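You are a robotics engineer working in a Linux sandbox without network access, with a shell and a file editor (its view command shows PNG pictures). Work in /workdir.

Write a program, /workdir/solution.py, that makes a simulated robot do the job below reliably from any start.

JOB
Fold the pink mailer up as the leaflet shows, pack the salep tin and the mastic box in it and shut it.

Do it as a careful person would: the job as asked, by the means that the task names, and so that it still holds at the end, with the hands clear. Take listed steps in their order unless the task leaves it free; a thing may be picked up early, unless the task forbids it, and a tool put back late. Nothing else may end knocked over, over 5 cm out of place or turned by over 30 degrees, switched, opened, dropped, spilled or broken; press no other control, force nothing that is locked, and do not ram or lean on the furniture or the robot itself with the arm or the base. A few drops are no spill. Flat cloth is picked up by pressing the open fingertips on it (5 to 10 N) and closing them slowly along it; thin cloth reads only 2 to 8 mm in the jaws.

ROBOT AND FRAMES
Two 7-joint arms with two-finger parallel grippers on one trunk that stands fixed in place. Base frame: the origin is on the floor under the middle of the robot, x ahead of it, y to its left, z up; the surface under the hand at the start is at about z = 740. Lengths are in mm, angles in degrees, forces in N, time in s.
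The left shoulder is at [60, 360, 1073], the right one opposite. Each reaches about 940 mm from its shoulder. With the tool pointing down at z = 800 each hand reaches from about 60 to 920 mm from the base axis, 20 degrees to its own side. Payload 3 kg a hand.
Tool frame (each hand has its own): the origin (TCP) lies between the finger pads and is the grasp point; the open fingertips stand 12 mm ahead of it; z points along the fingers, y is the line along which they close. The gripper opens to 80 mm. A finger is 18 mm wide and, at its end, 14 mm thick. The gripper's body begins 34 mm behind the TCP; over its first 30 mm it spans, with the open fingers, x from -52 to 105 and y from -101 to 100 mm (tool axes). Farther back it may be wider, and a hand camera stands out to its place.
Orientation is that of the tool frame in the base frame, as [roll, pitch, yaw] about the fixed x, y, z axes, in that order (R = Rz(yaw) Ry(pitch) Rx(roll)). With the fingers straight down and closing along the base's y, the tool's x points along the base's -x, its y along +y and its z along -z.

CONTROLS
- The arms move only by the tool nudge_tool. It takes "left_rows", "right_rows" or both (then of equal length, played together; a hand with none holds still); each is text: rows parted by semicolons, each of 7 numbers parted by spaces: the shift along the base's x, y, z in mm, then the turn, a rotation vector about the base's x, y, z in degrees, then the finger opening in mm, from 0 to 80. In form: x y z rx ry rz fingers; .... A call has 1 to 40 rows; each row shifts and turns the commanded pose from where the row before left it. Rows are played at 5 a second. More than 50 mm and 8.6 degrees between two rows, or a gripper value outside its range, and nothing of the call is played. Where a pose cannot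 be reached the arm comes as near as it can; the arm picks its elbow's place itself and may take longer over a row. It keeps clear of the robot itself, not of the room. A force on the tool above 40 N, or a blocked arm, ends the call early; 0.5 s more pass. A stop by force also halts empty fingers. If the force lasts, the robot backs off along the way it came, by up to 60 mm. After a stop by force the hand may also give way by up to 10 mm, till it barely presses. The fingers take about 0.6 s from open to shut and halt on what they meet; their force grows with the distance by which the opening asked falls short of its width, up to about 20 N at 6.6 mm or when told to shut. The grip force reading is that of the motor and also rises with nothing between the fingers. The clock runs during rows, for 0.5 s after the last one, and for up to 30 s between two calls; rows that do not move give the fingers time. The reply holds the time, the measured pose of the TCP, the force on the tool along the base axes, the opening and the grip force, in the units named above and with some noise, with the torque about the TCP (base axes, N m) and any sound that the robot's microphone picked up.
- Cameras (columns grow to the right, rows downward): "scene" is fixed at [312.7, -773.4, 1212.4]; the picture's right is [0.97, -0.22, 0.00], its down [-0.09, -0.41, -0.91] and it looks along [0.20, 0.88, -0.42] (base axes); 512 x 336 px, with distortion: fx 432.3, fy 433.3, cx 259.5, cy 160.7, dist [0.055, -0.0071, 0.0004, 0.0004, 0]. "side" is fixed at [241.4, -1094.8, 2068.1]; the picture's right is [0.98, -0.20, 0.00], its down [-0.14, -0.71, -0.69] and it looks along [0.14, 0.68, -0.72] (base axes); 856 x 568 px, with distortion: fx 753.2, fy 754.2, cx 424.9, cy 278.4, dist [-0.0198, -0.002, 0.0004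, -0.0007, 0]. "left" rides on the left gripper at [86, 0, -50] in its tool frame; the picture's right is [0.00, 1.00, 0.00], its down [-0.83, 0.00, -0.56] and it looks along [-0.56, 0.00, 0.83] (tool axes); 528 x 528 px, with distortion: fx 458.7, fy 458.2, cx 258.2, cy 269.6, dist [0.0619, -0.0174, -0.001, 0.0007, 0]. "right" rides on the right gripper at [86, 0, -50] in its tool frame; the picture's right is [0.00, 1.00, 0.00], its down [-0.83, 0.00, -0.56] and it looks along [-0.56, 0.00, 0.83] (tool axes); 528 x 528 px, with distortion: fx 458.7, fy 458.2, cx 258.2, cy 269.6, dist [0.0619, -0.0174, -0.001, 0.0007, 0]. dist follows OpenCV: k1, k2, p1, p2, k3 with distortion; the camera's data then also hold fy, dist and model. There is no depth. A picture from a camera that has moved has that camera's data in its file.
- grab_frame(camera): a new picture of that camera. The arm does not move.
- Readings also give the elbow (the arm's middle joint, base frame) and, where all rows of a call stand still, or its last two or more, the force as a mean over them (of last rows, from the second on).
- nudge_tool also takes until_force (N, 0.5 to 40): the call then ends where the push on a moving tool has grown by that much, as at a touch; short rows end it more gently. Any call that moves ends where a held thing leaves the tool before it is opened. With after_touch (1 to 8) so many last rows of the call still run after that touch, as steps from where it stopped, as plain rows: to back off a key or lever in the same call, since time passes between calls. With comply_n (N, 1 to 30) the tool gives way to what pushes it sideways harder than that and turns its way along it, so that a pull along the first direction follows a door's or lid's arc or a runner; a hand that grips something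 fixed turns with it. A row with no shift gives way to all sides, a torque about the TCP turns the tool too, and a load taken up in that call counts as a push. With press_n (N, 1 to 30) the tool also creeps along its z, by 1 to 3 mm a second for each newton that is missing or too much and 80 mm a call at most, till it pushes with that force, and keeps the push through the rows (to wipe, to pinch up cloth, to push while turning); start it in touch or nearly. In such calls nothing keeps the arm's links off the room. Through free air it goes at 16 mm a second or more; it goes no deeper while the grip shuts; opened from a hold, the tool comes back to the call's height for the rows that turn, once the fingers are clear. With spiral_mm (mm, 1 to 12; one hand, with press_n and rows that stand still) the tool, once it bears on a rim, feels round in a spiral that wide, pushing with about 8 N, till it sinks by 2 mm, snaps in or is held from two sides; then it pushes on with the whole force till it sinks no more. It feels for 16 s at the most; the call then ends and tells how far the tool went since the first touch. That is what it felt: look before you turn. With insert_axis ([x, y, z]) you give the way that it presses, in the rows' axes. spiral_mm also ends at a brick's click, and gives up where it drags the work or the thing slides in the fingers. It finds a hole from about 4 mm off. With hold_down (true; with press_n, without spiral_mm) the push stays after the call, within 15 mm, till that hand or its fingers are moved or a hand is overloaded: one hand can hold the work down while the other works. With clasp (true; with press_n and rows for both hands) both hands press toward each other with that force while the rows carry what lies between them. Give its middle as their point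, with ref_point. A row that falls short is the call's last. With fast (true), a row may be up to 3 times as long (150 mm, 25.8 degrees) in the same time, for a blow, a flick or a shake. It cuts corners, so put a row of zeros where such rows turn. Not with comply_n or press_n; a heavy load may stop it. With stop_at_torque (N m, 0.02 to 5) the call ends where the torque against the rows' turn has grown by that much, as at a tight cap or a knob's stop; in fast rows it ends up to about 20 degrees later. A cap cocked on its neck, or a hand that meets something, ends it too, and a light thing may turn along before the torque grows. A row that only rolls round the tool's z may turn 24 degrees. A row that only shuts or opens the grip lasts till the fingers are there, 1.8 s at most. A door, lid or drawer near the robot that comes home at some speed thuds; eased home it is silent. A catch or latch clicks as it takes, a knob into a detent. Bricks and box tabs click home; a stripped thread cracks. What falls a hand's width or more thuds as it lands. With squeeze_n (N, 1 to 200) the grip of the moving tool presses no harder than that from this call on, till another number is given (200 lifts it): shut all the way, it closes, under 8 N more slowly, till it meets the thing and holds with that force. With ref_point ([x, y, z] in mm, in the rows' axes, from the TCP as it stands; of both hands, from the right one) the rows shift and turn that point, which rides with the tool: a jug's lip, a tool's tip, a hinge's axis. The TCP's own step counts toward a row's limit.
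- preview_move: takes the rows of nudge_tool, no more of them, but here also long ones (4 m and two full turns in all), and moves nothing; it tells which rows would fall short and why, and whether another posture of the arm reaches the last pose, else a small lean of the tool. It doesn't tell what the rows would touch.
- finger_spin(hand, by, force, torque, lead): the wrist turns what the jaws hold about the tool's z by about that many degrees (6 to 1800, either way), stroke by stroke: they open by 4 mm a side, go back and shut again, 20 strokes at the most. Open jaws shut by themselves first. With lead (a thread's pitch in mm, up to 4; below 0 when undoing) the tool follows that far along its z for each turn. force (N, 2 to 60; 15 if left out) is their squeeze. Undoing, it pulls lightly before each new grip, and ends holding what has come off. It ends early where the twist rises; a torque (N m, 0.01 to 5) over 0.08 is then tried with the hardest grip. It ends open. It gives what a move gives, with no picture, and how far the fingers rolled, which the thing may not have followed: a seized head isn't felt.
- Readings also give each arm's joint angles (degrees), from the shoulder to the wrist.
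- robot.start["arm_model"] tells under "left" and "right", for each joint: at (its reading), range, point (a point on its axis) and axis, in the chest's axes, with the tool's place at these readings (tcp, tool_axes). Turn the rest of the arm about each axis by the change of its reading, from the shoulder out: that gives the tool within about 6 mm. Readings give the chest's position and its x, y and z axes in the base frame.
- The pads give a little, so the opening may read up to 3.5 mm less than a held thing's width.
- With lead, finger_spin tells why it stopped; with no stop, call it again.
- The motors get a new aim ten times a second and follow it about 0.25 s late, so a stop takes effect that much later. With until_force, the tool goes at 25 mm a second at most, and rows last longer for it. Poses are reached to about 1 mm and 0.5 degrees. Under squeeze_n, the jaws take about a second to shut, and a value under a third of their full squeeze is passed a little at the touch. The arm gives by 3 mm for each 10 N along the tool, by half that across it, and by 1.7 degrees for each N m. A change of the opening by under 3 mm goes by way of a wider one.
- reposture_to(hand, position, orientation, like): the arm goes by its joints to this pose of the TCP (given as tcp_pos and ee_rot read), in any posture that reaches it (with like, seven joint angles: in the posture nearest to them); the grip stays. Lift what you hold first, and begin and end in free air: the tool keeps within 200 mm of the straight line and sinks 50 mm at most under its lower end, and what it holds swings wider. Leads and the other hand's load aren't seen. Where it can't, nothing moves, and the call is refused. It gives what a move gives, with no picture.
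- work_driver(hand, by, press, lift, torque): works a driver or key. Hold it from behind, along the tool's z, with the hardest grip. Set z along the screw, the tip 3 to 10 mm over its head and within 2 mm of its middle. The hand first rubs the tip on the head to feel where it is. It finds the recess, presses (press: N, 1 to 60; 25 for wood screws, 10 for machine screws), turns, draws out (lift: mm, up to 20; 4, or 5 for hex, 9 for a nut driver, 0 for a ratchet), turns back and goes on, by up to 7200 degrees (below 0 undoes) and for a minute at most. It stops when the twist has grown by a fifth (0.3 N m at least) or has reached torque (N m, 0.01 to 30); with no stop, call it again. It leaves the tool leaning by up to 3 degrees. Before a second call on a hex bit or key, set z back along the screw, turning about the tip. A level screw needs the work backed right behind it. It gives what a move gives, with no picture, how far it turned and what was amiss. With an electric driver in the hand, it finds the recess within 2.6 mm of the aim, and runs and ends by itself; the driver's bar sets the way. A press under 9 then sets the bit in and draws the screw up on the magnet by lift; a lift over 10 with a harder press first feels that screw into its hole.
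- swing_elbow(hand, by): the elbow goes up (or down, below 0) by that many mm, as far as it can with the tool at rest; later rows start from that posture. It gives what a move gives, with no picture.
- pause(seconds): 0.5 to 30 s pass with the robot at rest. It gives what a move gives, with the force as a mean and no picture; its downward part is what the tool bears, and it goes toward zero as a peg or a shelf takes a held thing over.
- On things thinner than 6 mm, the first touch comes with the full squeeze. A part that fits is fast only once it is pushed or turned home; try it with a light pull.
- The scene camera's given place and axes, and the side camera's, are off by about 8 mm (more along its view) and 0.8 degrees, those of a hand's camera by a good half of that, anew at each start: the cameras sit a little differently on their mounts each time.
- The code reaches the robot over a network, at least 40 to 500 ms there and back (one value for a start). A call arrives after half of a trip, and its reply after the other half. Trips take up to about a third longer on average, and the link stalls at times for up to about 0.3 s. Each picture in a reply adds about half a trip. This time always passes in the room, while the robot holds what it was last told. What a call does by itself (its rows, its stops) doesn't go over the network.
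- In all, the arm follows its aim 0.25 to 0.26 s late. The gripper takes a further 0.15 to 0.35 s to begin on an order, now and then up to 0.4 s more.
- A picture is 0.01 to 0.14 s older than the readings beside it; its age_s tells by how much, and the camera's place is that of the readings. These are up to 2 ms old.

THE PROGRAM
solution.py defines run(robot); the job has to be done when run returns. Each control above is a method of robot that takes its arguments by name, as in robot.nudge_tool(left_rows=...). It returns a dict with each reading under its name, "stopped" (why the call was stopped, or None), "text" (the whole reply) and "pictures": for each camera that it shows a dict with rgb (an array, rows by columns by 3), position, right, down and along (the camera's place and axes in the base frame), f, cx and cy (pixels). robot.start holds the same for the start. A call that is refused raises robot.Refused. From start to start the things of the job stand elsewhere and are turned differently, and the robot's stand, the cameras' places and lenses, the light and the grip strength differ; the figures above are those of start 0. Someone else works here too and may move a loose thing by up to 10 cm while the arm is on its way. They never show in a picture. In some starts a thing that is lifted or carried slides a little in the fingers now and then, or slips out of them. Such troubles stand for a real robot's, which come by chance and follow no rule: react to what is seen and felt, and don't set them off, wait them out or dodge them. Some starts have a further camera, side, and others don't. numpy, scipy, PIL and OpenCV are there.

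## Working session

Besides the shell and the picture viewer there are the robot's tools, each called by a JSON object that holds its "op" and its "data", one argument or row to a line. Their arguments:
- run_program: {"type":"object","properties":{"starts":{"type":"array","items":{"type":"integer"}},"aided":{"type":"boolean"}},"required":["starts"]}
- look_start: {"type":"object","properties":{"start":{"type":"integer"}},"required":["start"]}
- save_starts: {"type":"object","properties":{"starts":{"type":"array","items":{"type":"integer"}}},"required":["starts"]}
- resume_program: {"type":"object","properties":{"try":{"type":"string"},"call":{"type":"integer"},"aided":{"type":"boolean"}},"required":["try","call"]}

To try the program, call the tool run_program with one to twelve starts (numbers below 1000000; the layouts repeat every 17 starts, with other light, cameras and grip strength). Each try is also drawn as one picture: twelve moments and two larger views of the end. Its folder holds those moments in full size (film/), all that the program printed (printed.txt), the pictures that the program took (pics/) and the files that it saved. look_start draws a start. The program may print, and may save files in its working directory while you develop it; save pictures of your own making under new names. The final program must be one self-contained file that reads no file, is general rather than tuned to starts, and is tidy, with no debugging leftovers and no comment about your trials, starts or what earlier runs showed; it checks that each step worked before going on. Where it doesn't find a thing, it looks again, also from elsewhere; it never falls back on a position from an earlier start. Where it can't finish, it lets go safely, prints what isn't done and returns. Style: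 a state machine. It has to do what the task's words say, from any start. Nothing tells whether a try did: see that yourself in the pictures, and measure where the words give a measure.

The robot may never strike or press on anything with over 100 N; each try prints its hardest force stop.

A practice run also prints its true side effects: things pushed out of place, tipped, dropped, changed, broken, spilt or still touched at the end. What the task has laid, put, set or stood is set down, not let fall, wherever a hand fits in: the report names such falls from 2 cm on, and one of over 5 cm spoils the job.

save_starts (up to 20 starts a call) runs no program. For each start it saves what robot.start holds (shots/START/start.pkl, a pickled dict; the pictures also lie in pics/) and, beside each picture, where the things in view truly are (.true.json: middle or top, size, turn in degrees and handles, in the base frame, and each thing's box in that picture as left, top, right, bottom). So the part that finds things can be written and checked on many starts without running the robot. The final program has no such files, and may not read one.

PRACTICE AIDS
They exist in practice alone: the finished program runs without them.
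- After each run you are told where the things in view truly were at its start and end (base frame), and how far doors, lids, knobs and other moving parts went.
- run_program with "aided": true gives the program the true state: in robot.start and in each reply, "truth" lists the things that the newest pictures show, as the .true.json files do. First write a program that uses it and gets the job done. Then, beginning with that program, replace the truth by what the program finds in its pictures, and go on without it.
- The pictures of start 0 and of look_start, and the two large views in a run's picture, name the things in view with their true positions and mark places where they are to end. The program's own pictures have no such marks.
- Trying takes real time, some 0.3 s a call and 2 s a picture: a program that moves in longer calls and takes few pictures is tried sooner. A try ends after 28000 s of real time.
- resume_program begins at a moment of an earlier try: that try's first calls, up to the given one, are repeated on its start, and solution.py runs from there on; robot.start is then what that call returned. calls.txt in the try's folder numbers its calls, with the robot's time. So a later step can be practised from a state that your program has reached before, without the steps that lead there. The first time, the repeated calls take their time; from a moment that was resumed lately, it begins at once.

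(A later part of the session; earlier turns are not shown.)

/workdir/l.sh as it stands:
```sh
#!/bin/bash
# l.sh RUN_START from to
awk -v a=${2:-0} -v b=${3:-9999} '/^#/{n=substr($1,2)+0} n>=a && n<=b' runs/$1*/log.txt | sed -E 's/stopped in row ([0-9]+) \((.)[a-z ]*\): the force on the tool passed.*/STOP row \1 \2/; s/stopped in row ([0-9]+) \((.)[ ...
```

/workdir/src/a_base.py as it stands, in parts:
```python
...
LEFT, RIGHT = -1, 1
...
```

```bash
cd /workdir; for s in 9 4 0; do echo "== $s"; grep -E "^EYES|SETBACK" runs/057_start$s/log.txt | cut -c6-150; done
```

```text
== 9
seek find pink m True 807/834 2.9s d -3.5 -1.7 0.2 |
seek find salep  True 103/104 0.2s d 6.2 -4.5 1.5 | in box [-383.1 150.4 8.0] -106 tilt 0
seek find mastic False 15/15 0.2s
seek find mastic True 64/64 0.1s d -0.8 0.2 1.0 | in box [194.9 -302.1 8.0] 152 tilt 0
pick follow salep  True 72/72 0.1s d -0.9 -4.8 -0.1 | in box [-383.1 150.4 8.0] -106 tilt 0
pick follow salep  True 72/72 0.1s d 0.6 -3.8 -0.0 | in box [-383.1 150.4 8.0] -106 tilt 0
CK the fingers missed the salep tin
recover follow pink m True 653/666 0.7s d -2.8 -1.5 0.3 |
seek find salep  True 142/144 0.2s d 3.9 -5.2 0.5 | in box [-314.7 94.1 8.0] -106 tilt 0
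pick follow salep  True 72/72 0.1s d -2.6 -3.9 0.2 | in box [-314.7 94.1 8.0] -106 tilt 0
pick follow salep  True 72/72 0.0s d -0.6 -3.2 0.2 | in box [-314.7 94.1 8.0] -106 tilt 0
turn follow pink m True 661/671 0.5s d -2.7 -1.5 0.3 |
turn follow pink m True 664/672 0.7s d -4.4 1.1 0.1 |
calibrate calibrate pink m None 1697/1737 1.9s d 0.4 0.4 0.3 |
lift_flap follow pink m True 662/670 0.7s d 0.5 0.6 0.5 |
fold_front follow pink m True 755/801 0.6s d 0.6 1.0 0.1 |
lift_flap follow pink m True 765/801 1.4s d 0.3 0.9 0.3 |
bend_tuck follow pink m True 743/790 1.4s d 0.8 0.2 0.3 |
raise_back follow pink m True 265/271 0.8s d -0.8 -0.3 0.2 |
crease_back follow pink m True 281/310 0.5s d -0.4 0.2 0.4 |
fold_ears follow pink m True 333/364 1.3s d -0.0 0.5 0.4 |
get_ready follow pink m True 700/741 0.6s d -0.5 0.6 0.3 |
get_ready follow pink m True 270/282 0.5s d -0.8 1.0 0.3 |
fold_ears follow pink m True 292/305 1.0s d -0.9 0.3 0.3 |
fold_side follow pink m True 591/681 1.7s d -0.1 0.5 -0.1 |rfe 88/84 rbe 88/83 rt 26/56 ri 59/28
CK the look afterwards does not show it done
recover follow pink m True 593/672 0.8s d -0.4 0.6 -0.1 |rfe 88/84 rbe 87/83 rt 26/56 ri 59/28
get_ready follow pink m True 234/252 0.5s d -1.6 1.0 -0.2 |ri 59/28
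fold_side follow pink m True 637/675 1.4s d -0.4 0.5 0.1 |rt 89/86
get_ready follow pink m True 297/308 0.4s d 0.0 0.4 0.1 |rt 89/86
fold_side follow pink m True 611/656 1.6s d -0.4 0.5 0.4 |lbe 87/83 rt 90/86
CK the look afterwards does not show it done
recover follow pink m True 622/658 0.8s d -0.4 0.3 0.5 |lbe 87/83 rt 90/86
get_ready follow pink m True 236/254 0.4s d 1.1 0.9 0.5 |lfe 87/83 rt 90/86
fold_side follow pink m True 573/655 1.8s d -0.4 0.6 0.0 |lt 55/6 li 62/86 rt 90/86
CK the look afterwards does not show it done
recover follow pink m True 539/650 0.7s d -0.9 0.5 0.1 |lfe 88/84 lbe 88/84 lt 52/6 li 62/86 rt 90/86
get_ready follow pink m True 223/245 0.5s d 1.0 0.3 0.2 |lfe 88/84 rt 90/86
CK a hand met something in its way
recover follow pink m False 25/372 1.9s d -11.0 233.7 -85.8 |lbe 88/84 lt 52/-5 li 62/94 rt 90/86
recover find pink m False 228/369 4.2s d -11.0 233.7 -85.8 |lbe 88/84 lt 52/-5 li 62/94 rt 90/86
recover follow pink m False 16/475 1.6s d -11.0 233.7 -85.8 |li 62/94 rt 90/86
recover find pink m False 163/235 3.0s d -11.0 233.7 -85.8 |li 62/94 rt 90/86
recover follow pink m False 29/504 1.9s d -11.0 233.7 -85.8 |lbe 88/84 lt 52/-5 li 62/94 rt 90/86
recover find pink m False 233/435 4.1s d -11.0 233.7 -85.8 |lbe 88/84 lt 52/-5 li 62/94 rt 90/86
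CK the mailer cannot be made out
== 4
seek find pink m True 749/776 2.9s d -2.8 -5.5 -0.1 |
seek find salep  True 129/131 0.2s d 1.4 -5.4 0.3 | in box [-238.0 154.9 8.0] -19 tilt 0
seek find mastic True 101/128 0.2s d 5.1 4.0 0.7 | in box [92.7 -249.7 8.0] 87 tilt 0
pick follow salep  True 72/72 0.0s d 3.6 -4.6 0.1 | in box [-238.0 154.9 8.0] -19 tilt 0
pick follow salep  True 72/72 0.0s d 1.4 -4.1 0.0 | in box [-238.0 154.9 8.0] -19 tilt 0
pick follow mastic True 63/64 0.0s d 6.6 1.2 -0.5 | in box [92.7 -249.7 8.0] 87 tilt 0
pick follow mastic True 62/64 0.1s d 7.5 1.0 -0.4 | in box [92.7 -249.7 8.0] 87 tilt 0
turn follow pink m True 654/681 0.8s d -3.5 -3.4 -0.2 |
turn follow pink m True 661/681 0.7s d -4.3 -0.6 -0.0 |
calibrate calibrate pink m None 1691/1732 2.7s d 0.3 0.6 0.6 |
lift_flap follow pink m True 664/670 0.5s d -0.1 0.5 0.3 |
fold_front follow pink m True 756/799 0.7s d 0.4 0.1 0.4 |
lift_flap follow pink m True 758/794 1.4s d 0.4 0.3 0.1 |
bend_tuck follow pink m True 751/787 1.5s d 0.4 0.4 0.1 |
raise_back follow pink m True 254/261 1.1s d 0.2 -0.5 0.4 |T 7/2
crease_back follow pink m True 293/313 0.4s d -0.7 -0.8 0.6 |T 5/2
fold_ears follow pink m True 324/342 1.2s d -0.0 -0.3 0.5 |T 5/2
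get_ready follow pink m True 675/718 0.7s d -0.1 -0.7 0.5 |T 5/2
get_ready follow pink m True 262/275 0.4s d -0.8 -0.3 0.4 |T 5/2
fold_ears follow pink m True 288/307 1.4s d -0.6 -0.7 0.5 |
fold_side follow pink m True 615/659 1.3s d 0.1 -0.6 0.5 |rt 90/85
get_ready follow pink m True 301/308 0.4s d 0.1 -0.6 0.4 |rt 90/85
fold_side follow pink m True 584/608 1.4s d -0.5 0.2 0.4 |li 96/90 rt 90/85
get_ready follow pink m True 258/267 0.5s d -0.1 0.7 0.4 |li 96/90 rt 90/85
fold_wing follow pink m True 270/285 0.9s d 0.6 0.0 0.3 |li 96/90 rt 90/85 lw 94/90
get_ready follow pink m True 573/607 0.8s d 0.4 0.1 0.3 |li 96/90 rt 90/85 lw 92/90
get_ready follow pink m True 238/247 0.4s d -0.4 0.8 0.2 |li 96/90 rt 90/85
fold_wing follow pink m True 251/267 0.8s d 0.2 -0.0 0.2 |li 96/90 rw 93/89
fold_tuck follow pink m True 617/647 1.8s d -0.1 -0.1 0.6 |T 20/49 rt 90/85
CK the look afterwards does not show it done
recover follow pink m True 616/650 0.8s d -0.1 0.0 0.5 |T 20/49 li 96/90 rt 89/85
get_ready follow pink m True 268/281 0.5s d -0.2 0.5 0.5 |li 96/90 rt 90/85
CK the fingers missed the tuck flap
recover follow pink m True 629/657 1.8s d 0.1 -0.4 0.4 |rt 90/85
pick follow salep  True 72/72 0.1s d 0.2 0.6 0.2 | in box [-318.8 77.2 8.0] 85 tilt 0
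pick follow salep  True 71/72 0.1s d 1.2 0.2 0.2 | in box [-318.8 77.2 8.0] 85 tilt 0
stow follow pink m True 312/331 0.5s d 0.2 -0.4 0.4 |li 96/90 rt 90/85
stow follow salep  True 24/24 0.1s d 0.6 -0.0 0.7 | in box [-15.3 -0.4 77.0] 89 tilt 0
leave follow pink m True 637/674 0.8s d 0.2 -0.4 0.4 |rt 90/85
trace follow salep  True 62/72 0.1s d -0.4 0.2 0.1 | in box [-32.9 5.1 11.0] 90 tilt 0
pick follow mastic True 64/64 0.1s d 2.4 0.4 0.0 | in box [436.9 7.3 8.0] 85 tilt 0
pick follow mastic True 64/64 0.0s d 1.7 -0.3 0.0 | in box [436.9 7.3 8.0] 85 tilt 0
CK a finger came down on the mastic box
recover follow pink m True 633/666 0.7s d 0.2 -0.5 0.5 |rt 90/85
pick follow mastic False 0/0 0.1s d 37.6 60.7 3.0 | in box [492.4 -37.4 8.0] 82 tilt 0
pick find mastic True 64/64 0.1s d 2.2 0.8 0.6 | in box [492.4 -37.4 8.0] 82 tilt 0
pick follow mastic True 64/64 0.1s d 2.0 0.1 0.8 | in box [492.4 -37.4 8.0] 82 tilt 0
stow follow pink m True 318/332 0.5s d -0.2 -0.4 0.4 |rt 90/85
stow follow mastic True 18/18 0.0s d 0.8 -0.1 1.0 | in box [21.3 0.6 76.0] 89 tilt 0
leave follow pink m True 634/662 0.8s d -0.0 -0.3 0.4 |li 96/90 rt 90/85
trace follow mastic True 64/64 0.1s d 2.0 1.5 0.3 | in box [21.5 4.5 11.0] 90 tilt 0
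get_ready follow pink m True 280/291 0.5s d -0.4 -0.0 0.3 |li 96/90 rt 90/85
shut_lid follow pink m True 533/563 1.3s d -0.1 0.5 0.2 |li 96/90 rt 90/85
== 0
seek find pink m True 655/678 6.1s d 5.4 -2.2 0.2 |
seek find salep  False 35/35 0.1s
seek find mastic True 110/128 0.2s d -0.2 2.5 -4.0 | in box [247.8 355.5 8.0] -47 tilt 0
seek find salep  True 72/72 0.1s d 4.7 -0.9 -0.1 | in box [-110.4 -186.8 8.0] 23 tilt 0
pick follow mastic True 64/64 0.1s d 1.6 5.7 0.2 | in box [247.8 355.5 8.0] -47 tilt 0
pick follow mastic True 64/64 0.1s d 1.7 4.9 -0.1 | in box [247.8 355.5 8.0] -47 tilt 0
turn follow pink m True 645/672 0.7s d 4.9 -1.8 0.1 |
turn follow pink m True 638/653 0.6s d 5.2 1.0 -0.2 |
calibrate calibrate pink m None 1656/1699 2.3s d -0.4 0.5 -0.6 |
lift_flap follow pink m True 638/649 0.6s d -0.7 0.3 -0.2 |
fold_front follow pink m True 735/783 0.7s d -0.4 -0.2 -0.4 |
lift_flap follow pink m True 739/782 1.4s d -0.8 -0.0 -0.3 |
bend_tuck follow pink m True 726/767 1.4s d -1.0 0.3 -0.3 |
raise_back follow pink m True 240/245 0.7s d -0.6 -0.3 -0.6 |T 4/1
crease_back follow pink m True 290/315 0.4s d -0.5 -0.4 -0.4 |
fold_ears follow pink m True 328/356 1.3s d -0.7 -0.1 -0.2 |
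get_ready follow pink m True 694/731 0.7s d 0.2 -0.3 -0.6 |
get_ready follow pink m True 280/288 0.4s d 0.2 0.3 -0.5 |
fold_ears follow pink m True 306/317 1.0s d 0.3 0.2 -0.3 |
fold_side follow pink m True 629/666 1.3s d 0.2 0.6 -0.4 |rbe 84/81 lt 90/86
get_ready follow pink m True 301/309 0.5s d -0.1 -0.2 -0.5 |lt 90/86
fold_side follow pink m True 585/612 1.5s d 0.3 -0.4 -0.6 |lt 90/86 ri 96/90
get_ready follow pink m True 253/265 0.4s d 0.5 -0.4 -0.4 |lt 90/86 ri 96/90
fold_wing follow pink m True 274/292 0.9s d -0.6 0.2 -0.5 |lt 90/86 ri 96/90 rw 94/89
get_ready follow pink m True 595/628 0.7s d -0.1 0.4 -0.5 |lt 90/86 ri 96/90 rw 92/89
get_ready follow pink m True 245/251 0.5s d 0.1 0.7 -0.4 |lt 90/86 ri 96/90
fold_wing follow pink m True 251/289 0.9s d 0.1 1.9 -0.3 |li 96/89 ri 96/90 lw 86/23
fold_tuck follow pink m True 582/727 1.5s d -0.2 0.0 -0.5 |T 56/50 li 96/89 ri 96/90 lw 86/23
pick follow salep  True 71/72 0.0s d 0.6 1.8 -0.5 | in box [-427.7 -84.0 8.0] -27 tilt 0
pick follow salep  True 72/72 0.0s d -0.1 1.7 -0.3 | in box [-427.7 -84.0 8.0] -27 tilt 0
stow follow pink m True 305/343 0.5s d -0.0 -0.3 -0.5 |T 56/50 li 96/89 lw 86/23
stow follow salep  True 20/20 0.1s d 0.3 0.8 -0.7 | in box [-16.7 3.8 77.0] 90 tilt 0
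leave follow pink m True 573/703 0.8s d -0.2 -0.2 -0.5 |ri 96/90 lw 86/23
trace follow salep  True 60/72 0.1s d 0.6 0.0 0.1 | in box [-35.5 5.4 11.0] 90 tilt 0
pick follow mastic True 64/64 0.1s d -0.5 0.0 -0.4 | in box [328.2 19.7 8.0] -94 tilt 0
pick follow mastic True 64/64 0.1s d -0.4 -0.2 -0.3 | in box [328.2 19.7 8.0] -94 tilt 0
stow follow pink m True 270/355 0.4s d -0.1 0.6 -0.4 |ri 96/90 lw 86/23
stow follow mastic True 18/18 0.1s d -0.3 -0.2 0.3 | in box [21.4 2.5 76.0] -90 tilt 0
leave follow pink m True 578/703 0.7s d -0.1 -0.2 -0.6 |ri 96/90 lw 86/23
trace follow mastic True 56/64 0.1s d -1.2 -0.3 0.1 | in box [21.7 5.4 11.0] -90 tilt 0
get_ready follow pink m True 281/305 0.5s d 0.0 -0.5 -0.5 |li 96/89 ri 96/90 lw 86/23
CK a hand met something in its way
recover follow pink m True 545/631 1.5s d 0.0 0.3 -0.4 |ri 96/90 lw 86/-3 rw 92/89
get_ready follow pink m True 263/308 0.5s d 0.2 -0.2 -0.4 |li 96/90 ri 96/90 lw 86/-3 rw 93/89
reopen_lid follow pink m True 258/294 1.1s d -0.2 0.2 -0.7 |li 96/90 ri 96/91 lw 86/-3
CK a hand met something in its way
recover follow pink m True 519/717 1.9s d 0.1 -0.7 -0.2 |LID 11/-16 T 76/85 li 96/90 ri 96/91 lw 86/-4 rw 91/82
get_ready follow pink m True 272/369 0.5s d -0.3 1.0 -1.1 |B 74/90 LID 10/-16 T 75/85 li 96/90 ri 96/91 lw 86/-4
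CK a hand met something in its way
recover follow pink m True 544/657 1.9s d 0.5 0.3 -0.7 |LID -3/-10 li 96/90 ri 96/91 lw 86/-4 rw 87/82
get_ready follow pink m True 338/369 0.5s d -0.4 1.4 -1.1 |LID -7/-10 li 96/90 ri 96/91 lw 86/-4
shut_lid follow pink m True 581/662 1.6s d 0.1 -0.2 -0.5 |rt 90/93 ri 96/86 lw 86/-27 rw 84/89
CK the look afterwards does not show it done
```

```bash
cd /workdir; cat > s.sh <<'E'
#!/bin/bash
# s.sh RUN from to : log without the angles that are not of interest ($X = regex of angles to drop)
W=400 ./l.sh $1 $2 $3 | sed -E "s/ (${X:-[lr][fb]e|[lr][oti]})=[-0-9]+//g; s/stopped in row ([0-9]+) \((.)[a-z ]*\): the held thing left.*/LEFT \1/" | cut -c1-${W:-170}
E
chmod +x s.sh; X='F|B|LID|T|r..?|l[fb]e' ./s.sh 057_start9 300 420 | grep -v views_from
```

```text
300 look L[-257.3 51.1 230.5] f[-0.1 0.6 -0.1] g80 | | m 497 71 y-88 
302 view | | m 497 71 y-88 left
EYES get_ready follow pink m True 297/308 0.4s d 0.0 0.4 0 |rt 89/86
303 settle L[-258.6 51.6 230.1] f[-0.1 -0.3 0.6] g80 | | m 497 71 y-88 
304 settle L[-257.5 51.1 229.9] f[0.8 -0.2 0.1] g80 | | m 497 71 y-88 
305 raise_strip L[-226.6 -1.4 38.4] f[0.9 -0.8 -0.2] g0 | | m 497 71 y-88 
306 touch L[-226.5 -0.5 13.1] f[0.2 -0.6 0.6] g0 | | m 497 71 y-88 
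307 touch L[-226.2 -0.2 12.6] f[0.7 -2.1 2.6] g0 | | m 497 71 y-88 
308 pry L[-222.9 -0.2 12.3] f[-1.5 -2.2 2.2] g0 | | m 497 71 y-88 
309 bear L[-222.4 -0.3 12.3] f[-2.5 0.1 2.4] g0 | | m 497 71 y-88 
310 bear L[-222.3 -0.8 12.6] f[-4.3 0.4 -1.1] g0 | | m 497 71 y-88 
311 bear L[-222.2 -0.8 12.5] f[-4.7 0.0 0.8] g0 | | m 497 71 y-88 
312 raise_strip L[-192.1 -0.2 87.0] f[-2.9 -0.7 1.0] g0 | lo=29 lt=14 li=13 | m 497 71 y-88 
313 raise_strip L[-232.2 -0.0 16.7] f[-0.3 -0.6 0.0] g0 | lo=7 | m 497 71 y-88 
314 raise_strip L[-151.0 0.6 103.6] f[-1.0 0.0 -0.8] g0 | lo=58 lt=8 li=8 | m 497 72 y-88 
315 raise_strip L[-121.3 -0.8 108.8] f[-0.9 -0.3 -0.1] g40 | lo=88 lt=6 li=6 | m 497 72 y-88 
316 roll_in L[-89.9 -0.9 76.9] f[-0.5 -0.2 1.6] g65 | lo=90 lt=64 li=13 | m 497 72 y-88 
317 roll_in L[-71.8 -1.9 57.3] f[-0.7 0.8 2.5] g55 | lo=88 lt=94 li=13 | m 497 72 y-88 
318 let_go R[227.5 -35.6 133.1] f[-0.1 -0.1 -0.2] g0 | lo=88 lt=94 li=12 | m 497 72 y-88 
319 roll_in L[-71.7 -3.1 41.1] f[-0.8 -0.2 1.9] g39 | lo=88 lt=96 li=41 | m 496 74 y-89 
320 roll_in L[-76.5 -2.9 33.6] f[1.9 0.1 0.4] g28 | lo=89 lt=95 li=60 | m 496 73 y-89 
321 latch L[-78.4 -3.8 33.1] f[0.4 -0.0 -0.1] g28 | lo=89 lt=80 li=85 | m 501 71 y-88 
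322 latch L[-84.0 -4.2 33.5] f[-0.5 -2.1 5.6] g12 | lo=90 lt=67 li=113 | m 502 71 y-88 
323 latch L[-85.1 -4.5 35.5] f[-0.2 0.0 0.1] g8 | lo=90 lt=63 li=117 | m 501 70 744 y-88 
324 latch L[-85.2 -4.5 35.5] f[-0.6 0.6 -1.0] g8 | lo=90 lt=63 li=117 | m 501 70 744 y-88 
325 latch L[-85.0 -4.1 33.8] f[0.5 0.7 0.9] g8 | lo=90 lt=63 li=117 | m 501 70 y-88 
326 latch L[-85.2 -4.2 33.3] f[-0.3 -1.8 7.1] g8 | lo=90 lt=63 li=117 | m 501 70 y-88 
327 latch L[-85.4 -4.3 33.3] f[0.1 -2.9 15.5] g8 | lo=90 lt=63 li=117 | m 501 70 y-88 
328 latch L[-85.5 -4.3 33.3] f[0.3 -3.5 22.1] g8 | lo=90 lt=63 li=116 | m 501 70 y-88 
329 latch L[-81.4 -4.6 33.6] f[-0.4 0.7 0.9] g69 | lo=86 lt=61 li=78 | m 501 74 y-88 
330 latch L[-84.0 -4.6 109.9] f[0.5 0.5 -0.9] g69 | lo=52 lt=52 li=66 | m 501 72 y-89 
331 look L[-256.2 43.8 231.4] f[1.4 -0.6 0.3] g69.6 R[403.4 31.4 229.7] f[-0.1 -0.5 -0.4] g0 | lo=52 lt=52 li=66 | m 501 72 y-89 
333 view | lo=52 lt=52 li=66 | m 501 72 y-89 left
334 view | lo=52 lt=52 li=66 | m 501 72 y-89 right
EYES fold_side follow pink m True 611/656 1.6s d -0.4 0.5 0 |lbe 87/83 rt 90/86
SETBACK the look afterwards does not show it done
335 retreat L[-169.0 8.6 271.6] f[-0.7 0.6 0.2] g79 | lo=52 lt=52 li=66 | m 501 72 y-89 
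336 retreat L[-168.1 9.1 341.0] f[-0.0 -0.5 0.0] g79 | lt=52 li=66 | m 501 72 y-89 
337 settle L[-255.8 43.1 230.9] f[0.5 0.3 0.4] g79 | lo=52 lt=52 li=66 | m 501 72 y-89 
338 settle L[-257.2 43.8 229.7] f[-0.2 0.4 0.5] g79 | lo=52 lt=52 li=66 | m 501 72 y-89 
339 retreat R[170.9 2.6 270.8] f[-0.3 0.3 -0.8] g80 | lo=52 lt=52 li=66 | m 501 72 y-89 
340 retreat R[171.4 3.8 340.2] f[0.1 0.1 -0.3] g80 | lo=52 lt=52 li=66 | m 501 72 y-89 
341 settle R[402.9 32.3 230.1] f[0.7 0.4 0.8] g80 | lo=52 lt=52 li=66 | m 501 72 y-89 
342 look L[-257.3 44.0 229.7] f[-0.6 0.5 -0.7] g79.8 R[403.2 32.3 229.7] f[0.1 -0.0 -0.8] g80 | lo=52 lt=52 li=66 | m 501 72 y-89 
344 view | lo=52 lt=52 li=66 | m 501 72 y-89 left
345 view | lo=52 lt=52 li=66 | m 501 72 y-89 right
EYES recover follow pink m True 622/658 0.8s d -0.4 0.3 0 |lbe 87/83 rt 90/86
346 settle R[403.7 31.0 231.1] f[0.4 -0.3 -0.3] g80 | lo=52 lt=52 li=66 | m 501 72 y-89 
347 hold_down R[99.3 -29.7 95.5] f[0.5 -0.4 0.1] g0 | | m 501 72 y-89 
348 hold R[99.4 -29.4 72.2] f[0.0 0.2 -0.3] g0 | | m 501 72 y-89 
349 bear R[98.4 -29.1 68.8] f[-0.5 1.2 2.8] g0 | | m 501 72 y-89 
350 bear R[97.7 -29.0 68.4] f[1.2 -2.8 13.5] g0 | | m 501 72 y-89 
351 bear R[98.1 -29.0 68.4] f[1.7 0.3 13.6] g0 | | m 501 72 y-89 
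352 look L[-257.9 43.9 229.2] f[-0.3 0.0 0.2] g79 | li=66 | m 501 72 y-89 
354 view | | m 501 72 y-89 left
EYES get_ready follow pink m True 236/254 0.4s d 1.1 0.9 0 |lfe 87/83 rt 90/86
355 settle L[-257.2 44.6 228.6] f[-0.9 -0.3 -0.9] g79 | li=66 | m 501 72 y-89 
356 settle L[-257.1 44.9 229.5] f[0.3 0.2 0.1] g79 | li=66 | m 501 72 y-89 
357 prop_up L[-141.9 -6.9 60.3] f[0.4 1.0 -0.4] g59 | lo=52 lt=51 li=66 | m 501 72 y-89 
358 prop_up L[-74.2 -6.1 83.2] f[-2.9 -0.3 -0.7] g59 | lo=90 lt=51 li=66 | m 501 72 y-89 
359 prop_up L[-67.5 -3.7 61.3] f[-2.0 0.3 0.4] g50 | lo=90 lt=51 li=66 | m 501 72 y-89 
360 let_go R[214.4 -32.5 133.9] f[0.2 -0.0 0.4] g0 | lo=75 lt=52 li=67 | m 501 59 y-89 
361 roll_in L[-93.0 -6.1 39.6] f[1.0 -0.2 -0.2] g43 | lo=58 lt=27 li=92 | m 504 53 745 y-89 
362 roll_in L[-95.2 -5.3 36.3] f[2.6 1.0 10.0] g34 | lo=63 lt=-32 li=145 | m 498 53 744 y-93 t2 
363 latch L[-94.7 -5.1 36.6] f[-2.0 -3.2 11.6] g32 | lo=64 lt=-25 li=140 | m 502 53 y-91 
364 latch L[-94.7 -6.4 36.1] f[3.6 -0.9 12.6] g32 | lo=65 lt=-26 li=140 | m 504 57 y-91 
365 latch L[-99.4 -6.6 35.6] f[-1.3 -1.1 5.4] g32 | lo=65 lt=-31 li=144 | m 500 56 761 y-94 t11 
366 latch L[-100.2 -6.5 34.8] f[0.0 0.9 3.0] g34 | lo=63 lt=-10 li=126 | m 499 55 759 y-94 t10 
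367 latch L[-96.1 -5.4 36.4] f[-2.3 -2.2 14.6] g34 | lo=64 lt=-8 li=125 | m 503 59 y-91 
368 latch L[-94.3 -6.2 36.9] f[0.0 -1.2 16.4] g33 | lo=66 lt=-28 li=142 | m 504 60 y-91 
369 latch L[-100.3 -6.6 35.6] f[-0.4 -0.3 3.5] g32 | lo=66 lt=-34 li=147 | m 499 55 763 y-94 t13 
370 latch L[-100.1 -6.4 34.6] f[0.8 0.3 2.7] g34 | lo=64 lt=-12 li=128 | m 499 55 761 y-94 t12 
371 latch L[-95.1 -4.8 36.4] f[1.5 -2.6 13.6] g34 | lo=65 lt=-10 li=126 | m 502 59 y-91 
372 latch L[-94.9 -6.0 37.0] f[3.2 -4.1 15.9] g33 | lo=67 lt=-26 li=140 | m 503 59 y-91 
373 latch L[-100.1 -5.9 35.7] f[-0.8 0.4 4.4] g33 | lo=66 lt=-31 li=144 | m 498 56 763 y-94 t14 
374 latch L[-99.7 -6.3 34.5] f[0.5 0.6 0.8] g34 | lo=64 lt=-10 li=127 | m 497 55 761 y-95 t12 
375 latch L[-94.5 -5.6 36.2] f[1.8 -3.9 13.5] g34 | lo=65 lt=-8 li=125 | m 502 59 y-92 
376 latch L[-100.1 -5.4 33.2] f[-0.7 0.1 -0.3] g34 | lo=53 lt=-3 li=122 | m 497 55 743 y-94 t1 
377 latch L[-100.2 -5.3 32.4] f[0.4 0.2 0.3] g34 | lo=53 lt=-2 li=121 | m 497 55 y-94 t1 
378 latch L[-100.1 -4.8 31.6] f[-0.6 -1.3 8.0] g34 | lo=53 lt=-2 li=121 | m 497 55 y-94 
379 latch L[-100.3 -4.8 31.5] f[-1.3 0.9 14.8] g34 | lo=53 lt=-2 li=121 | m 497 55 y-94 
380 latch L[-100.5 -4.8 31.3] f[-0.8 -0.1 21.5] g34 | lo=53 lt=-2 li=121 | m 497 55 y-94 
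381 latch L[-100.8 -4.7 31.3] f[-0.1 -1.9 29.4] g34 | lo=53 lt=-2 li=121 | m 497 55 y-94 t1 
382 latch L[-100.9 -5.1 31.7] f[0.1 0.3 0.7] g70 | lo=51 lt=8 li=112 | m 498 55 y-94 
383 latch L[-100.9 -5.7 108.7] f[0.2 0.6 0.0] g70 | lo=50 lt=6 li=86 | m 498 55 y-94 
384 look L[-276.5 22.1 228.9] f[1.0 0.6 0.9] g70.2 R[381.2 69.4 231.2] f[-0.4 0.5 -0.1] g0 | lo=50 lt=6 li=86 | m 498 55 y-94 
386 view | lo=50 lt=6 li=86 | m 498 55 y-94 left
387 view | lo=50 lt=6 li=86 | m 498 55 y-94 right
EYES fold_side follow pink m True 573/655 1.8s d -0.4 0.6 0 |lt 55/6 li 62/86 rt 90/86
SETBACK the look afterwards does not show it done
388 retreat L[-186.4 0.2 270.2] f[0.4 -1.3 0.4] g79 | lo=50 lt=6 li=86 | m 498 55 y-94 
389 retreat L[-186.4 0.5 339.0] f[0.6 0.9 0.5] g79 | lt=6 li=86 | m 498 55 y-94 
390 settle L[-278.1 21.6 229.1] f[-0.0 0.1 -0.2] g79 | lo=50 lt=6 li=86 | m 498 55 y-94 
391 settle L[-277.0 23.2 229.9] f[-0.1 -0.0 -0.8] g79 | lo=50 lt=6 li=86 | m 498 55 y-94 
392 retreat R[152.6 25.1 271.0] f[0.1 -0.7 0.1] g79 | lo=50 lt=6 li=86 | m 498 55 y-94 
393 retreat R[152.7 24.8 341.6] f[-0.0 0.4 0.3] g79 | lo=50 lt=6 li=86 | m 498 55 y-94 
394 settle R[380.8 70.2 233.0] f[-0.3 -0.4 0.5] g79 | lo=50 lt=6 li=86 | m 498 55 y-94 
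395 look L[-277.8 23.0 229.6] f[0.3 0.5 -0.3] g79.8 R[380.9 70.2 232.8] f[0.3 0.7 -0.5] g79 | lo=50 lt=6 li=86 | m 498 55 y-94 
397 view | lo=50 lt=6 li=86 | m 498 55 y-94 left
398 view | lo=50 lt=6 li=86 | m 498 55 y-94 right
EYES recover follow pink m True 539/650 0.7s d -0.9 0.5 0 |lfe 88/84 lbe 88/84 lt 52/6 li 62/86 rt 90/86
399 settle R[381.1 69.2 232.0] f[0.1 -0.5 0.6] g79 | lo=50 lt=6 li=86 | m 498 55 y-94 
400 hold_down R[98.0 -29.9 95.6] f[-0.0 0.5 -0.4] g0 | | m 498 55 y-94 
401 hold R[98.0 -29.2 72.7] f[0.3 -0.4 0.1] g0 | | m 498 55 y-94 
402 bear R[97.3 -29.6 69.4] f[-0.4 0.4 3.1] g0 | | m 498 55 y-94 
403 bear R[96.5 -29.4 69.1] f[1.5 -4.7 14.3] g0 | | m 498 55 y-94 
404 bear R[97.2 -29.3 69.3] f[1.0 -0.4 10.2] g0 | | m 498 55 y-94 
405 bear R[96.7 -29.3 69.3] f[1.4 -1.6 13.0] g0 | | m 498 55 y-94 
406 look L[-277.4 22.5 229.7] f[-0.1 0.3 1.0] g79 | | m 498 55 y-94 
408 view | | m 498 55 y-94 left
EYES get_ready follow pink m True 223/245 0.5s d 1.0 0.3 0 |lfe 88/84 rt 90/86
409 settle L[-277.3 23.3 230.0] f[-1.4 -0.6 0.6] g79 | | m 498 55 y-94 
410 settle L[-276.7 22.8 230.2] f[0.6 0.4 0.3] g79 | | m 498 55 y-94 
411 prop_up L[-143.5 -5.3 59.5] f[-0.3 0.3 0.2] g60 | lo=50 lt=6 li=86 | m 498 55 y-94 
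412 prop_up L[-74.5 -5.4 84.0] f[-1.5 -0.7 -0.2] g60 | lo=90 lt=6 li=86 | m 498 55 y-94 
413 prop_up L[-68.2 -2.7 61.4] f[-1.7 1.4 -0.4] g50 | lo=90 lt=12 li=96 | m 498 55 y-94 
414 let_go R[215.2 -22.7 132.4] f[-0.6 -0.7 -0.6] g0 | lo=76 lt=15 li=104 | m 497 44 y-94 
415 roll_in L[-81.7 -4.0 62.2] f[-1.1 1.6 3.2] g41 | lo=79 li=119 | m 499 44 y-95 STOP row 6 l
SETBACK a hand met something in its way
416 retreat L[-86.1 -4.9 59.3] f[0.6 0.1 1.3] g54 | lo=66 lt=-7 li=124 | m 499 38 743 y-95 t1 
417 retreat L[-75.5 -4.5 126.8] f[0.2 -0.4 0.1] g49 | lo=68 lt=-45 li=155 | m 490 58 800 y-95 t9 
418 settle L[-63.0 7.8 227.1] f[0.4 0.1 0.5] g49 | lo=68 lt=-46 li=156 | m 477 340 888 y175 t23 
419 settle L[-63.2 9.4 229.4] f[0.6 -0.8 0.1] g49 | lo=68 lt=-46 li=156 | m 478 343 891 y176 t23 
420 retreat R[-9.8 512.0 132.8] f[0.1 -0.9 0.3] g29 | lo=68 lt=-46 li=156 | m 478 343 891 y176 t23 
```

```bash
cd /workdir; for s in 1 9 4 13 0 8 12 6; do echo "== $s"; X='F|B|LID|T|[lr][fb]e' ./s.sh 057_start$s | grep -E "^[0-9]+ latch" | python3 -c "
import sys,re
out=[];last=-9
for l in sys.stdin:
    n=int(l.split()[0]); m=re.search(r'([LR])\[(\S+) (\S+) (\S+)\] f\[(\S+) (\S+) (\S+)\] g([\d.]+)',l); h=m[1].lower()
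    t=re.search(h+r't=(\S+)',l); i=re.search(h+r'i=(\S+)',l)
    if n>last+1: out.append('\n'+str(n)+m[1])
    last=n
    out.append('(%s,%s,%s f%.0f g%s %s/%s%s)'%(m[2].lstrip('-'),m[3],m[4],float(m[7]),m[8],t and t[1],i and i[1],' CLICK' if 'click' in l else ''))
print(' '.join(out)[1:])
" | cut -c1-480; done
```

```text
== 1
233L (77.4,-3.3,34.7 f2 g29 92/69) (83.8,-4.3,34.5 f5 g12 76/105) (85.0,-3.9,35.7 f-0 g8 67/112) (85.1,-3.8,35.3 f-1 g9 67/112) (85.0,-3.6,34.2 f2 g9 68/112) (84.7,-3.7,33.5 f7 g9 74/106) (84.9,-3.5,32.1 f10 g9 80/100 CLICK) (85.6,-3.4,31.4 f16 g9 80/100) (85.6,-3.4,31.2 f19 g9 81/99) (85.5,-3.7,31.5 f0 g70 81/98) (85.8,-2.9,110.0 f-0 g70 81/98) 
312R (77.0,-8.1,33.7 f2 g29 89/73) (83.9,-8.4,33.2 f6 g12 69/111) (85.3,-8.6,34.2 f-1 g8 65/115) (84.3,-8.6,34.0 f-1 g9 65/115) (85.4,-8.5,33.0 f1 g9 65/115) (84.7,-8.6,32.4 f7 g9 71/109) (84.8,-8.6,31.1 f12 g9 81/99 CLICK) (84.7,-8.5,31.1 f16 g9 81/99) (84.8,-8.3,30.4 f23 g9 87/93) (84.9,-7.9,30.7 f3 g70 87/93) (84.5,-9.6,109.4 f-0 g70 87/93) (76.0,-4.8,33.9 f3 g29 92/68) (84.6,-5.7,34.4 f5 g13 70/110) (85.1,-5.5,36.0 f-1 g8 62/118) (84.4,-5.0,35.7 f0 g8 62/117) (85.2,-5.4,3
309R (76.5,-3.1,34.5 f2 g29 92/68) (84.0,-2.6,34.3 f5 g12 71/109) (85.1,-3.2,34.2 f0 g8 63/116) (85.1,-2.6,34.1 f-0 g9 63/116) (85.1,-2.6,33.9 f3 g9 64/115) (85.7,-2.7,31.9 f5 g9 78/103) (85.5,-2.6,31.3 f12 g9 81/100 CLICK) (85.5,-2.5,31.1 f18 g9 81/99) (85.5,-2.5,30.5 f22 g9 86/94) (85.6,-2.6,30.7 f1 g69 86/94) (84.5,-3.9,109.8 f-1 g69 86/94) (76.6,-2.6,34.5 f3 g29 93/67) (84.0,-3.8,33.9 f6 g13 72/108) (85.3,-3.2,35.5 f0 g9 71/109) (84.3,-3.1,35.3 f-1 g9 71/109) (84.7,-2.5,3
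272R (76.8,-1.3,34.1 f4 g29 91/70) (84.5,-1.4,33.4 f5 g13 71/109) (85.5,-1.8,34.6 f-0 g9 70/110) (84.6,-1.8,34.4 f0 g9 70/110) (85.4,-1.8,33.0 f-0 g9 71/109) (85.6,-1.9,32.2 f4 g9 76/104) (85.3,-1.5,31.4 f10 g9 81/100 CLICK) (85.3,-1.5,31.3 f18 g9 81/100) (85.3,-1.7,30.2 f23 g9 90/91) (85.3,-1.8,30.4 f3 g70 89/90) (84.3,-1.6,110.3 f-0 g70 89/90)
== 9
277R (74.4,-5.3,33.6 f1 g35 88/67) (77.8,-6.9,34.3 f3 g28 88/75) (84.1,-7.2,34.2 f5 g12 68/112) (84.7,-6.5,35.5 f-1 g8 62/118) (84.8,-6.6,35.3 f-1 g9 62/118) (85.0,-7.4,34.0 f2 g9 64/116) (84.8,-7.5,33.0 f6 g9 73/107) (85.5,-7.4,31.3 f9 g9 80/100 CLICK) (85.5,-7.4,31.1 f16 g9 80/100) (85.6,-7.5,30.7 f23 g9 87/93) (85.6,-7.0,30.9 f1 g69 87/93) (86.4,-7.4,111.4 f0 g69 86/93) 
321L (78.4,-3.8,33.1 f-0 g28 80/85) (84.0,-4.2,33.5 f6 g12 67/113) (85.1,-4.5,35.5 f0 g8 63/117) (85.2,-4.5,35.5 f-1 g8 63/117) (85.0,-4.1,33.8 f1 g8 63/117) (85.2,-4.2,33.3 f7 g8 63/117) (85.4,-4.3,33.3 f16 g8 63/117) (85.5,-4.3,33.3 f22 g8 63/116) (81.4,-4.6,33.6 f1 g69 61/78) (84.0,-4.6,109.9 f-1 g69 52/66) 
363L (94.7,-5.1,36.6 f12 g32 -25/140) (94.7,-6.4,36.1 f13 g32 -26/140) (99.4,-6.6,35.6 f5 g32 -31/144) (100.2,-6.5,34.8 f3 g34 -10/126) (96.1,-5.4,36.4 f15 g34 -8/125) (94.3,-6.2,36.9 f16 g33 -28/142) (100.3,-6.6,35.6 f4 g32 -34/147) (100.1,-6.4,34.6 f3 g34 -12/128) (95.1,-4.8,36.4 f14 g34 -10/126) (94.9,-6.0,37.0 f16 g33 -26/140) (100.1,-5.9,35.7 f4 g33 -31/144) (99.7,-6.3,34.5 f1 g34 -10/127) (94.5,-5.6,36.2 f14 g34 -8/125) (100.1,-5.4,33.2 f-0 g34 -3/122) (100.2,-5.3,32.4 
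== 4
242R (77.4,-2.1,33.3 f4 g29 89/73) (84.5,-2.3,33.1 f2 g13 70/110) (85.0,-1.6,34.7 f1 g8 70/110) (85.1,-1.7,34.5 f-0 g9 70/110) (85.2,-1.7,32.5 f-1 g9 70/110) (85.6,-1.3,32.4 f6 g9 72/108) (85.3,-1.3,31.4 f10 g9 80/100 CLICK) (85.3,-1.3,31.4 f15 g9 80/100) (85.4,-1.2,30.8 f21 g9 85/96) (85.5,-2.2,30.9 f-0 g70 85/95) (85.1,-3.0,110.8 f-0 g70 85/95) 
286L (76.4,-5.7,34.2 f2 g29 92/68) (83.9,-6.2,33.8 f5 g13 72/108) (85.1,-5.6,35.6 f-0 g9 71/109) (85.2,-5.5,35.5 f-1 g9 71/109) (84.7,-6.0,32.8 f-0 g9 71/109) (84.7,-5.8,32.4 f4 g9 72/108) (85.2,-5.7,31.4 f10 g9 81/100 CLICK) (85.2,-5.7,31.3 f17 g9 81/99) (85.5,-5.6,30.0 f21 g9 91/90) (85.5,-5.0,30.3 f3 g69 90/90) (85.5,-4.7,110.2 f0 g69 90/90)
== 13
228L (76.6,-2.6,34.5 f3 g29 93/67) (84.0,-3.8,33.9 f6 g13 72/108) (85.3,-3.2,35.5 f0 g9 71/109) (84.3,-3.1,35.3 f-1 g9 71/109) (84.7,-2.5,33.3 f0 g9 72/109) (85.5,-3.4,32.8 f7 g9 76/104) (85.5,-3.4,31.3 f10 g9 81/100 CLICK) (85.6,-3.3,31.2 f16 g9 81/100) (85.5,-3.1,30.5 f22 g9 88/93) (84.8,-3.0,30.7 f0 g70 87/93) (85.2,-4.1,110.7 f-1 g70 87/93) 
272R (76.8,-1.3,34.1 f4 g29 91/70) (84.5,-1.4,33.4 f5 g13 71/109) (85.5,-1.8,34.6 f-0 g9 70/110) (84.6,-1.8,34.4 f0 g9 70/110) (85.4,-1.8,33.0 f-0 g9 71/109) (85.6,-1.9,32.2 f4 g9 76/104) (85.3,-1.5,31.4 f10 g9 81/100 CLICK) (85.3,-1.5,31.3 f18 g9 81/100) (85.3,-1.7,30.2 f23 g9 90/91) (85.3,-1.8,30.4 f3 g70 89/90) (84.3,-1.6,110.3 f-0 g70 89/90)
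== 0
232L (77.0,-2.1,33.5 f1 g30 93/68) (83.9,-0.8,33.2 f3 g13 71/110) (84.9,-1.0,35.3 f-1 g9 70/110) (84.9,-2.0,35.1 f-0 g9 70/110) (85.1,-1.0,33.1 f-1 g9 70/110) (85.5,-2.2,32.2 f5 g9 72/108) (85.2,-2.0,31.2 f9 g9 80/100 CLICK) (85.2,-2.0,31.1 f15 g9 80/100) (85.3,-2.0,30.6 f21 g9 87/94) (85.3,-1.1,30.8 f-0 g70 86/94) (85.6,-3.5,110.8 f0 g70 86/94) 
274R (76.8,-1.3,33.8 f3 g29 92/69) (84.1,-1.7,33.5 f3 g13 71/109) (85.6,-0.9,35.2 f-0 g9 71/109) (84.6,-1.0,35.0 f-0 g9 71/109) (84.5,-1.0,33.1 f-1 g9 71/109) (85.4,-1.8,32.3 f4 g9 72/108) (85.5,-1.9,31.5 f7 g9 81/100 CLICK) (85.5,-1.9,31.4 f17 g9 81/99) (85.5,-1.6,30.1 f21 g9 90/90) (85.7,-1.8,30.3 f-1 g70 89/90) (84.2,-2.5,110.4 f0 g70 89/90)
== 8
231R (77.1,-2.4,34.0 f2 g29 92/69) (84.5,-3.5,34.2 f4 g13 71/110) (84.9,-3.2,35.9 f0 g9 67/113) (85.0,-3.1,35.8 f-0 g9 67/113) (85.2,-3.1,33.7 f0 g9 67/113) (85.0,-2.8,32.6 f4 g9 73/107) (84.8,-2.8,31.5 f7 g9 80/100 CLICK) (84.8,-2.7,31.4 f13 g9 80/100) (84.8,-2.6,31.2 f20 g9 81/99) (85.0,-2.7,31.3 f0 g70 81/98) (85.4,-2.3,112.6 f-0 g70 81/98) 
273L (77.6,-4.4,34.4 f2 g30 97/64) (84.5,-4.3,34.2 f7 g13 74/106) (85.1,-4.0,35.0 f-1 g9 70/110) (85.2,-4.0,34.8 f-0 g9 70/110) (85.7,-3.9,33.8 f1 g9 70/110) (85.4,-3.9,32.6 f4 g9 74/106) (84.8,-3.7,31.1 f9 g9 82/98 CLICK) (84.9,-3.6,31.0 f15 g9 82/98) (85.3,-3.6,30.4 f20 g9 88/92) (85.5,-3.6,30.7 f1 g69 87/92) (85.1,-4.1,108.2 f-1 g69 87/92)
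== 12
268L (76.0,-4.8,33.9 f3 g29 92/68) (84.6,-5.7,34.4 f5 g13 70/110) (85.1,-5.5,36.0 f-1 g8 62/118) (84.4,-5.0,35.7 f0 g8 62/117) (85.2,-5.4,34.0 f2 g8 64/116) (85.3,-5.7,32.8 f7 g9 73/107) (85.0,-5.8,31.1 f10 g9 81/99 CLICK) (85.0,-5.7,31.0 f18 g9 81/99) (84.8,-5.2,30.6 f23 g9 86/94) (85.2,-5.3,30.8 f1 g69 86/94) (84.4,-6.0,111.1 f0 g69 86/94) 
309R (76.5,-3.1,34.5 f2 g29 92/68) (84.0,-2.6,34.3 f5 g12 71/109) (85.1,-3.2,34.2 f0 g8 63/116) (85.1,-2.6,34.1 f-0 g9 63/116) (85.1,-2.6,33.9 f3 g9 64/115) (85.7,-2.7,31.9 f5 g9 78/103) (85.5,-2.6,31.3 f12 g9 81/100 CLICK) (85.5,-2.5,31.1 f18 g9 81/99) (85.5,-2.5,30.5 f22 g9 86/94) (85.6,-2.6,30.7 f1 g69 86/94) (84.5,-3.9,109.8 f-1 g69 86/94)
== 6
266L (77.1,-0.4,34.0 f2 g29 95/66) (84.1,-1.3,33.4 f2 g13 72/108) (85.2,-0.8,35.3 f-1 g9 72/108) (85.3,-0.8,35.1 f-0 g9 72/108) (85.4,-1.0,33.2 f0 g9 72/108) (85.5,-1.1,32.5 f4 g9 73/107) (85.7,-0.8,31.4 f10 g9 80/100 CLICK) (85.7,-0.7,31.3 f16 g9 81/100) (85.6,-0.5,30.4 f21 g9 88/92) (85.7,-0.4,30.6 f1 g70 87/92) (86.3,0.2,110.5 f-0 g70 87/92) 
310R (77.2,-4.2,34.5 f3 g29 94/67) (84.2,-3.2,34.2 f6 g13 70/110) (84.4,-3.4,35.3 f1 g9 70/110) (84.5,-3.4,35.2 f-0 g9 70/110) (85.3,-3.4,33.4 f-0 g9 71/109) (85.3,-3.3,32.1 f6 g9 78/103) (84.8,-3.1,31.4 f11 g9 81/99 CLICK) (84.7,-3.1,31.2 f17 g9 82/99) (85.2,-3.0,30.1 f22 g9 91/90) (85.3,-3.5,30.5 f4 g70 90/90) (85.3,-4.5,110.8 f-0 g70 90/90)
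```

```bash
cd /workdir; for s in 0 4 13; do echo "== $s"; X='F|T|[lr][fb]e|[lr][oti]' ./s.sh 057_start$s | grep -E "^[0-9]+ fold_wing" ; done
```

```text
== 0
300 fold_wing R[130.3 103.7 99.0] f[0.5 0.2 0.1] g35 | | m 496 -60 y-91 
301 fold_wing R[73.9 59.0 109.7] f[2.6 0.8 0.5] g35 | rw=121 | m 493 -61 748 y-92 t4 
302 fold_wing R[63.6 58.2 108.6] f[1.3 -1.4 -0.1] g36 | B=87 LID=-3 rw=137 | m 495 -61 745 y-92 t3 
303 fold_wing R[63.5 56.6 108.6] f[1.0 -0.1 0.3] g16 | B=87 rw=152 | m 496 -61 744 y-91 t2 
304 fold_wing R[64.1 56.0 108.7] f[0.8 -1.4 -0.5] g36 | B=87 rw=138 | m 496 -61 743 y-91 t1 
305 fold_wing R[143.9 53.7 104.1] f[-0.3 -0.0 -0.2] g36 | rw=89 | m 496 -61 y-91 
326 fold_wing L[-127.2 108.1 100.1] f[0.5 -0.8 0.5] g36 | LID=-1 rw=89 | m 496 -61 y-91 
327 fold_wing L[-81.2 71.9 112.1] f[-18.3 7.1 6.3] g34 | LID=20 lw=34 rw=89 | m 490 -60 750 y-88 t6 
328 fold_wing L[-79.1 68.9 113.6] f[-23.5 10.3 7.2] g33 | LID=21 lw=37 rw=89 | m 494 -62 751 y-90 t6 
329 fold_wing L[-82.0 60.0 112.8] f[-19.1 8.2 5.8] g12 | LID=20 lw=42 rw=89 | m 498 -64 750 y-93 t6 
330 fold_wing L[-79.6 68.2 113.5] f[-23.1 9.7 8.4] g33 | LID=23 lw=43 rw=90 | m 494 -62 751 y-91 t7 
331 fold_wing L[-129.3 86.3 106.9] f[1.2 -0.4 0.4] g35 | lw=23 rw=89 | m 483 -55 y-84 
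== 4
312 fold_wing L[-127.8 105.4 99.4] f[-0.7 -0.9 -0.3] g36 | | m 499 61 y-89 
313 fold_wing L[-73.8 58.0 108.5] f[-3.0 -0.4 -0.1] g36 | LID=1 lw=121 | m 497 63 748 y-88 t4 
314 fold_wing L[-63.4 56.9 109.1] f[-0.7 -1.3 0.0] g36 | B=88 LID=-3 lw=137 | m 499 63 746 y-89 t3 
315 fold_wing L[-66.7 53.8 108.6] f[-1.1 -0.3 -0.1] g14 | B=88 lw=153 | m 501 61 744 y-91 t2 LEFT 2
318 fold_wing L[-66.1 53.1 109.4] f[-0.9 -0.7 1.1] g15 | lw=153 | m 502 62 743 y-91 t1 
319 fold_wing L[-65.3 52.3 109.1] f[-0.3 0.2 0.1] g36 | B=88 lw=137 | m 502 62 y-91 t1 
320 fold_wing L[-145.2 49.3 104.1] f[-0.6 0.2 -0.2] g35 | lw=90 | m 502 62 y-91 
340 fold_wing R[125.7 103.7 99.2] f[0.6 0.4 0.4] g36 | lw=90 | m 502 61 y-91 
341 fold_wing R[74.1 54.0 108.7] f[3.0 -0.1 -0.5] g36 | LID=1 lw=90 rw=122 | m 502 60 748 y-91 t4 
342 fold_wing R[63.2 51.9 108.9] f[1.1 -0.9 -0.2] g36 | LID=-3 lw=90 rw=137 | m 504 60 746 y-90 t3 
343 fold_wing R[65.2 48.5 109.3] f[1.4 1.2 0.0] g15 | lw=90 rw=155 | m 506 61 743 y-89 t1 
344 fold_wing R[65.6 47.9 109.4] f[0.4 -1.1 -0.9] g36 | lw=90 rw=139 | m 506 61 y-88 t1 
345 fold_wing R[145.9 44.1 104.6] f[-1.1 -0.3 0.5] g35 | lw=90 rw=89 | m 506 61 y-88 
== 13
298 fold_wing R[127.2 107.7 98.5] f[-0.2 -0.4 -0.4] g35 | | m 507 -64 y-89 
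299 fold_wing R[73.7 59.1 108.2] f[2.8 -0.0 -1.0] g36 | rw=123 | m 506 -65 746 y-90 t3 
300 fold_wing R[63.4 56.7 108.4] f[1.4 -1.1 0.6] g36 | B=87 LID=-3 rw=137 | m 508 -65 744 y-89 t1 
301 fold_wing R[64.3 55.4 108.7] f[1.7 0.3 0.1] g16 | B=87 LID=1 rw=153 | m 509 -65 743 y-88 t1 
302 fold_wing R[64.8 54.7 108.9] f[1.0 -0.6 -0.3] g36 | B=87 rw=137 | m 509 -65 y-88 
303 fold_wing R[144.4 53.2 104.9] f[1.1 0.1 0.2] g35 | rw=90 | m 509 -65 y-88 
322 fold_wing L[-126.7 106.9 100.6] f[-1.3 0.7 0.4] g36 | LID=-1 rw=90 | m 509 -64 y-88 
323 fold_wing L[-74.1 54.0 111.0] f[-3.3 0.4 0.7] g36 | LID=1 lw=120 rw=90 | m 510 -63 749 y-88 t5 
324 fold_wing L[-62.7 51.1 110.9] f[-1.7 -1.7 0.5] g36 | LID=-3 lw=136 rw=90 | m 513 -62 749 y-90 t5 
325 fold_wing L[-63.4 48.5 110.4] f[-1.2 -1.5 -0.5] g29 | LID=-2 lw=140 rw=90 | m 515 -62 746 y-91 t3 
326 fold_wing L[-63.8 48.5 110.7] f[0.5 -1.6 0.3] g35 | lw=137 rw=90 | m 515 -62 745 y-91 t3 
327 fold_wing L[-143.6 41.4 106.8] f[0.7 -0.4 -0.1] g35 | lw=89 rw=90 | m 515 -62 y-91 
```

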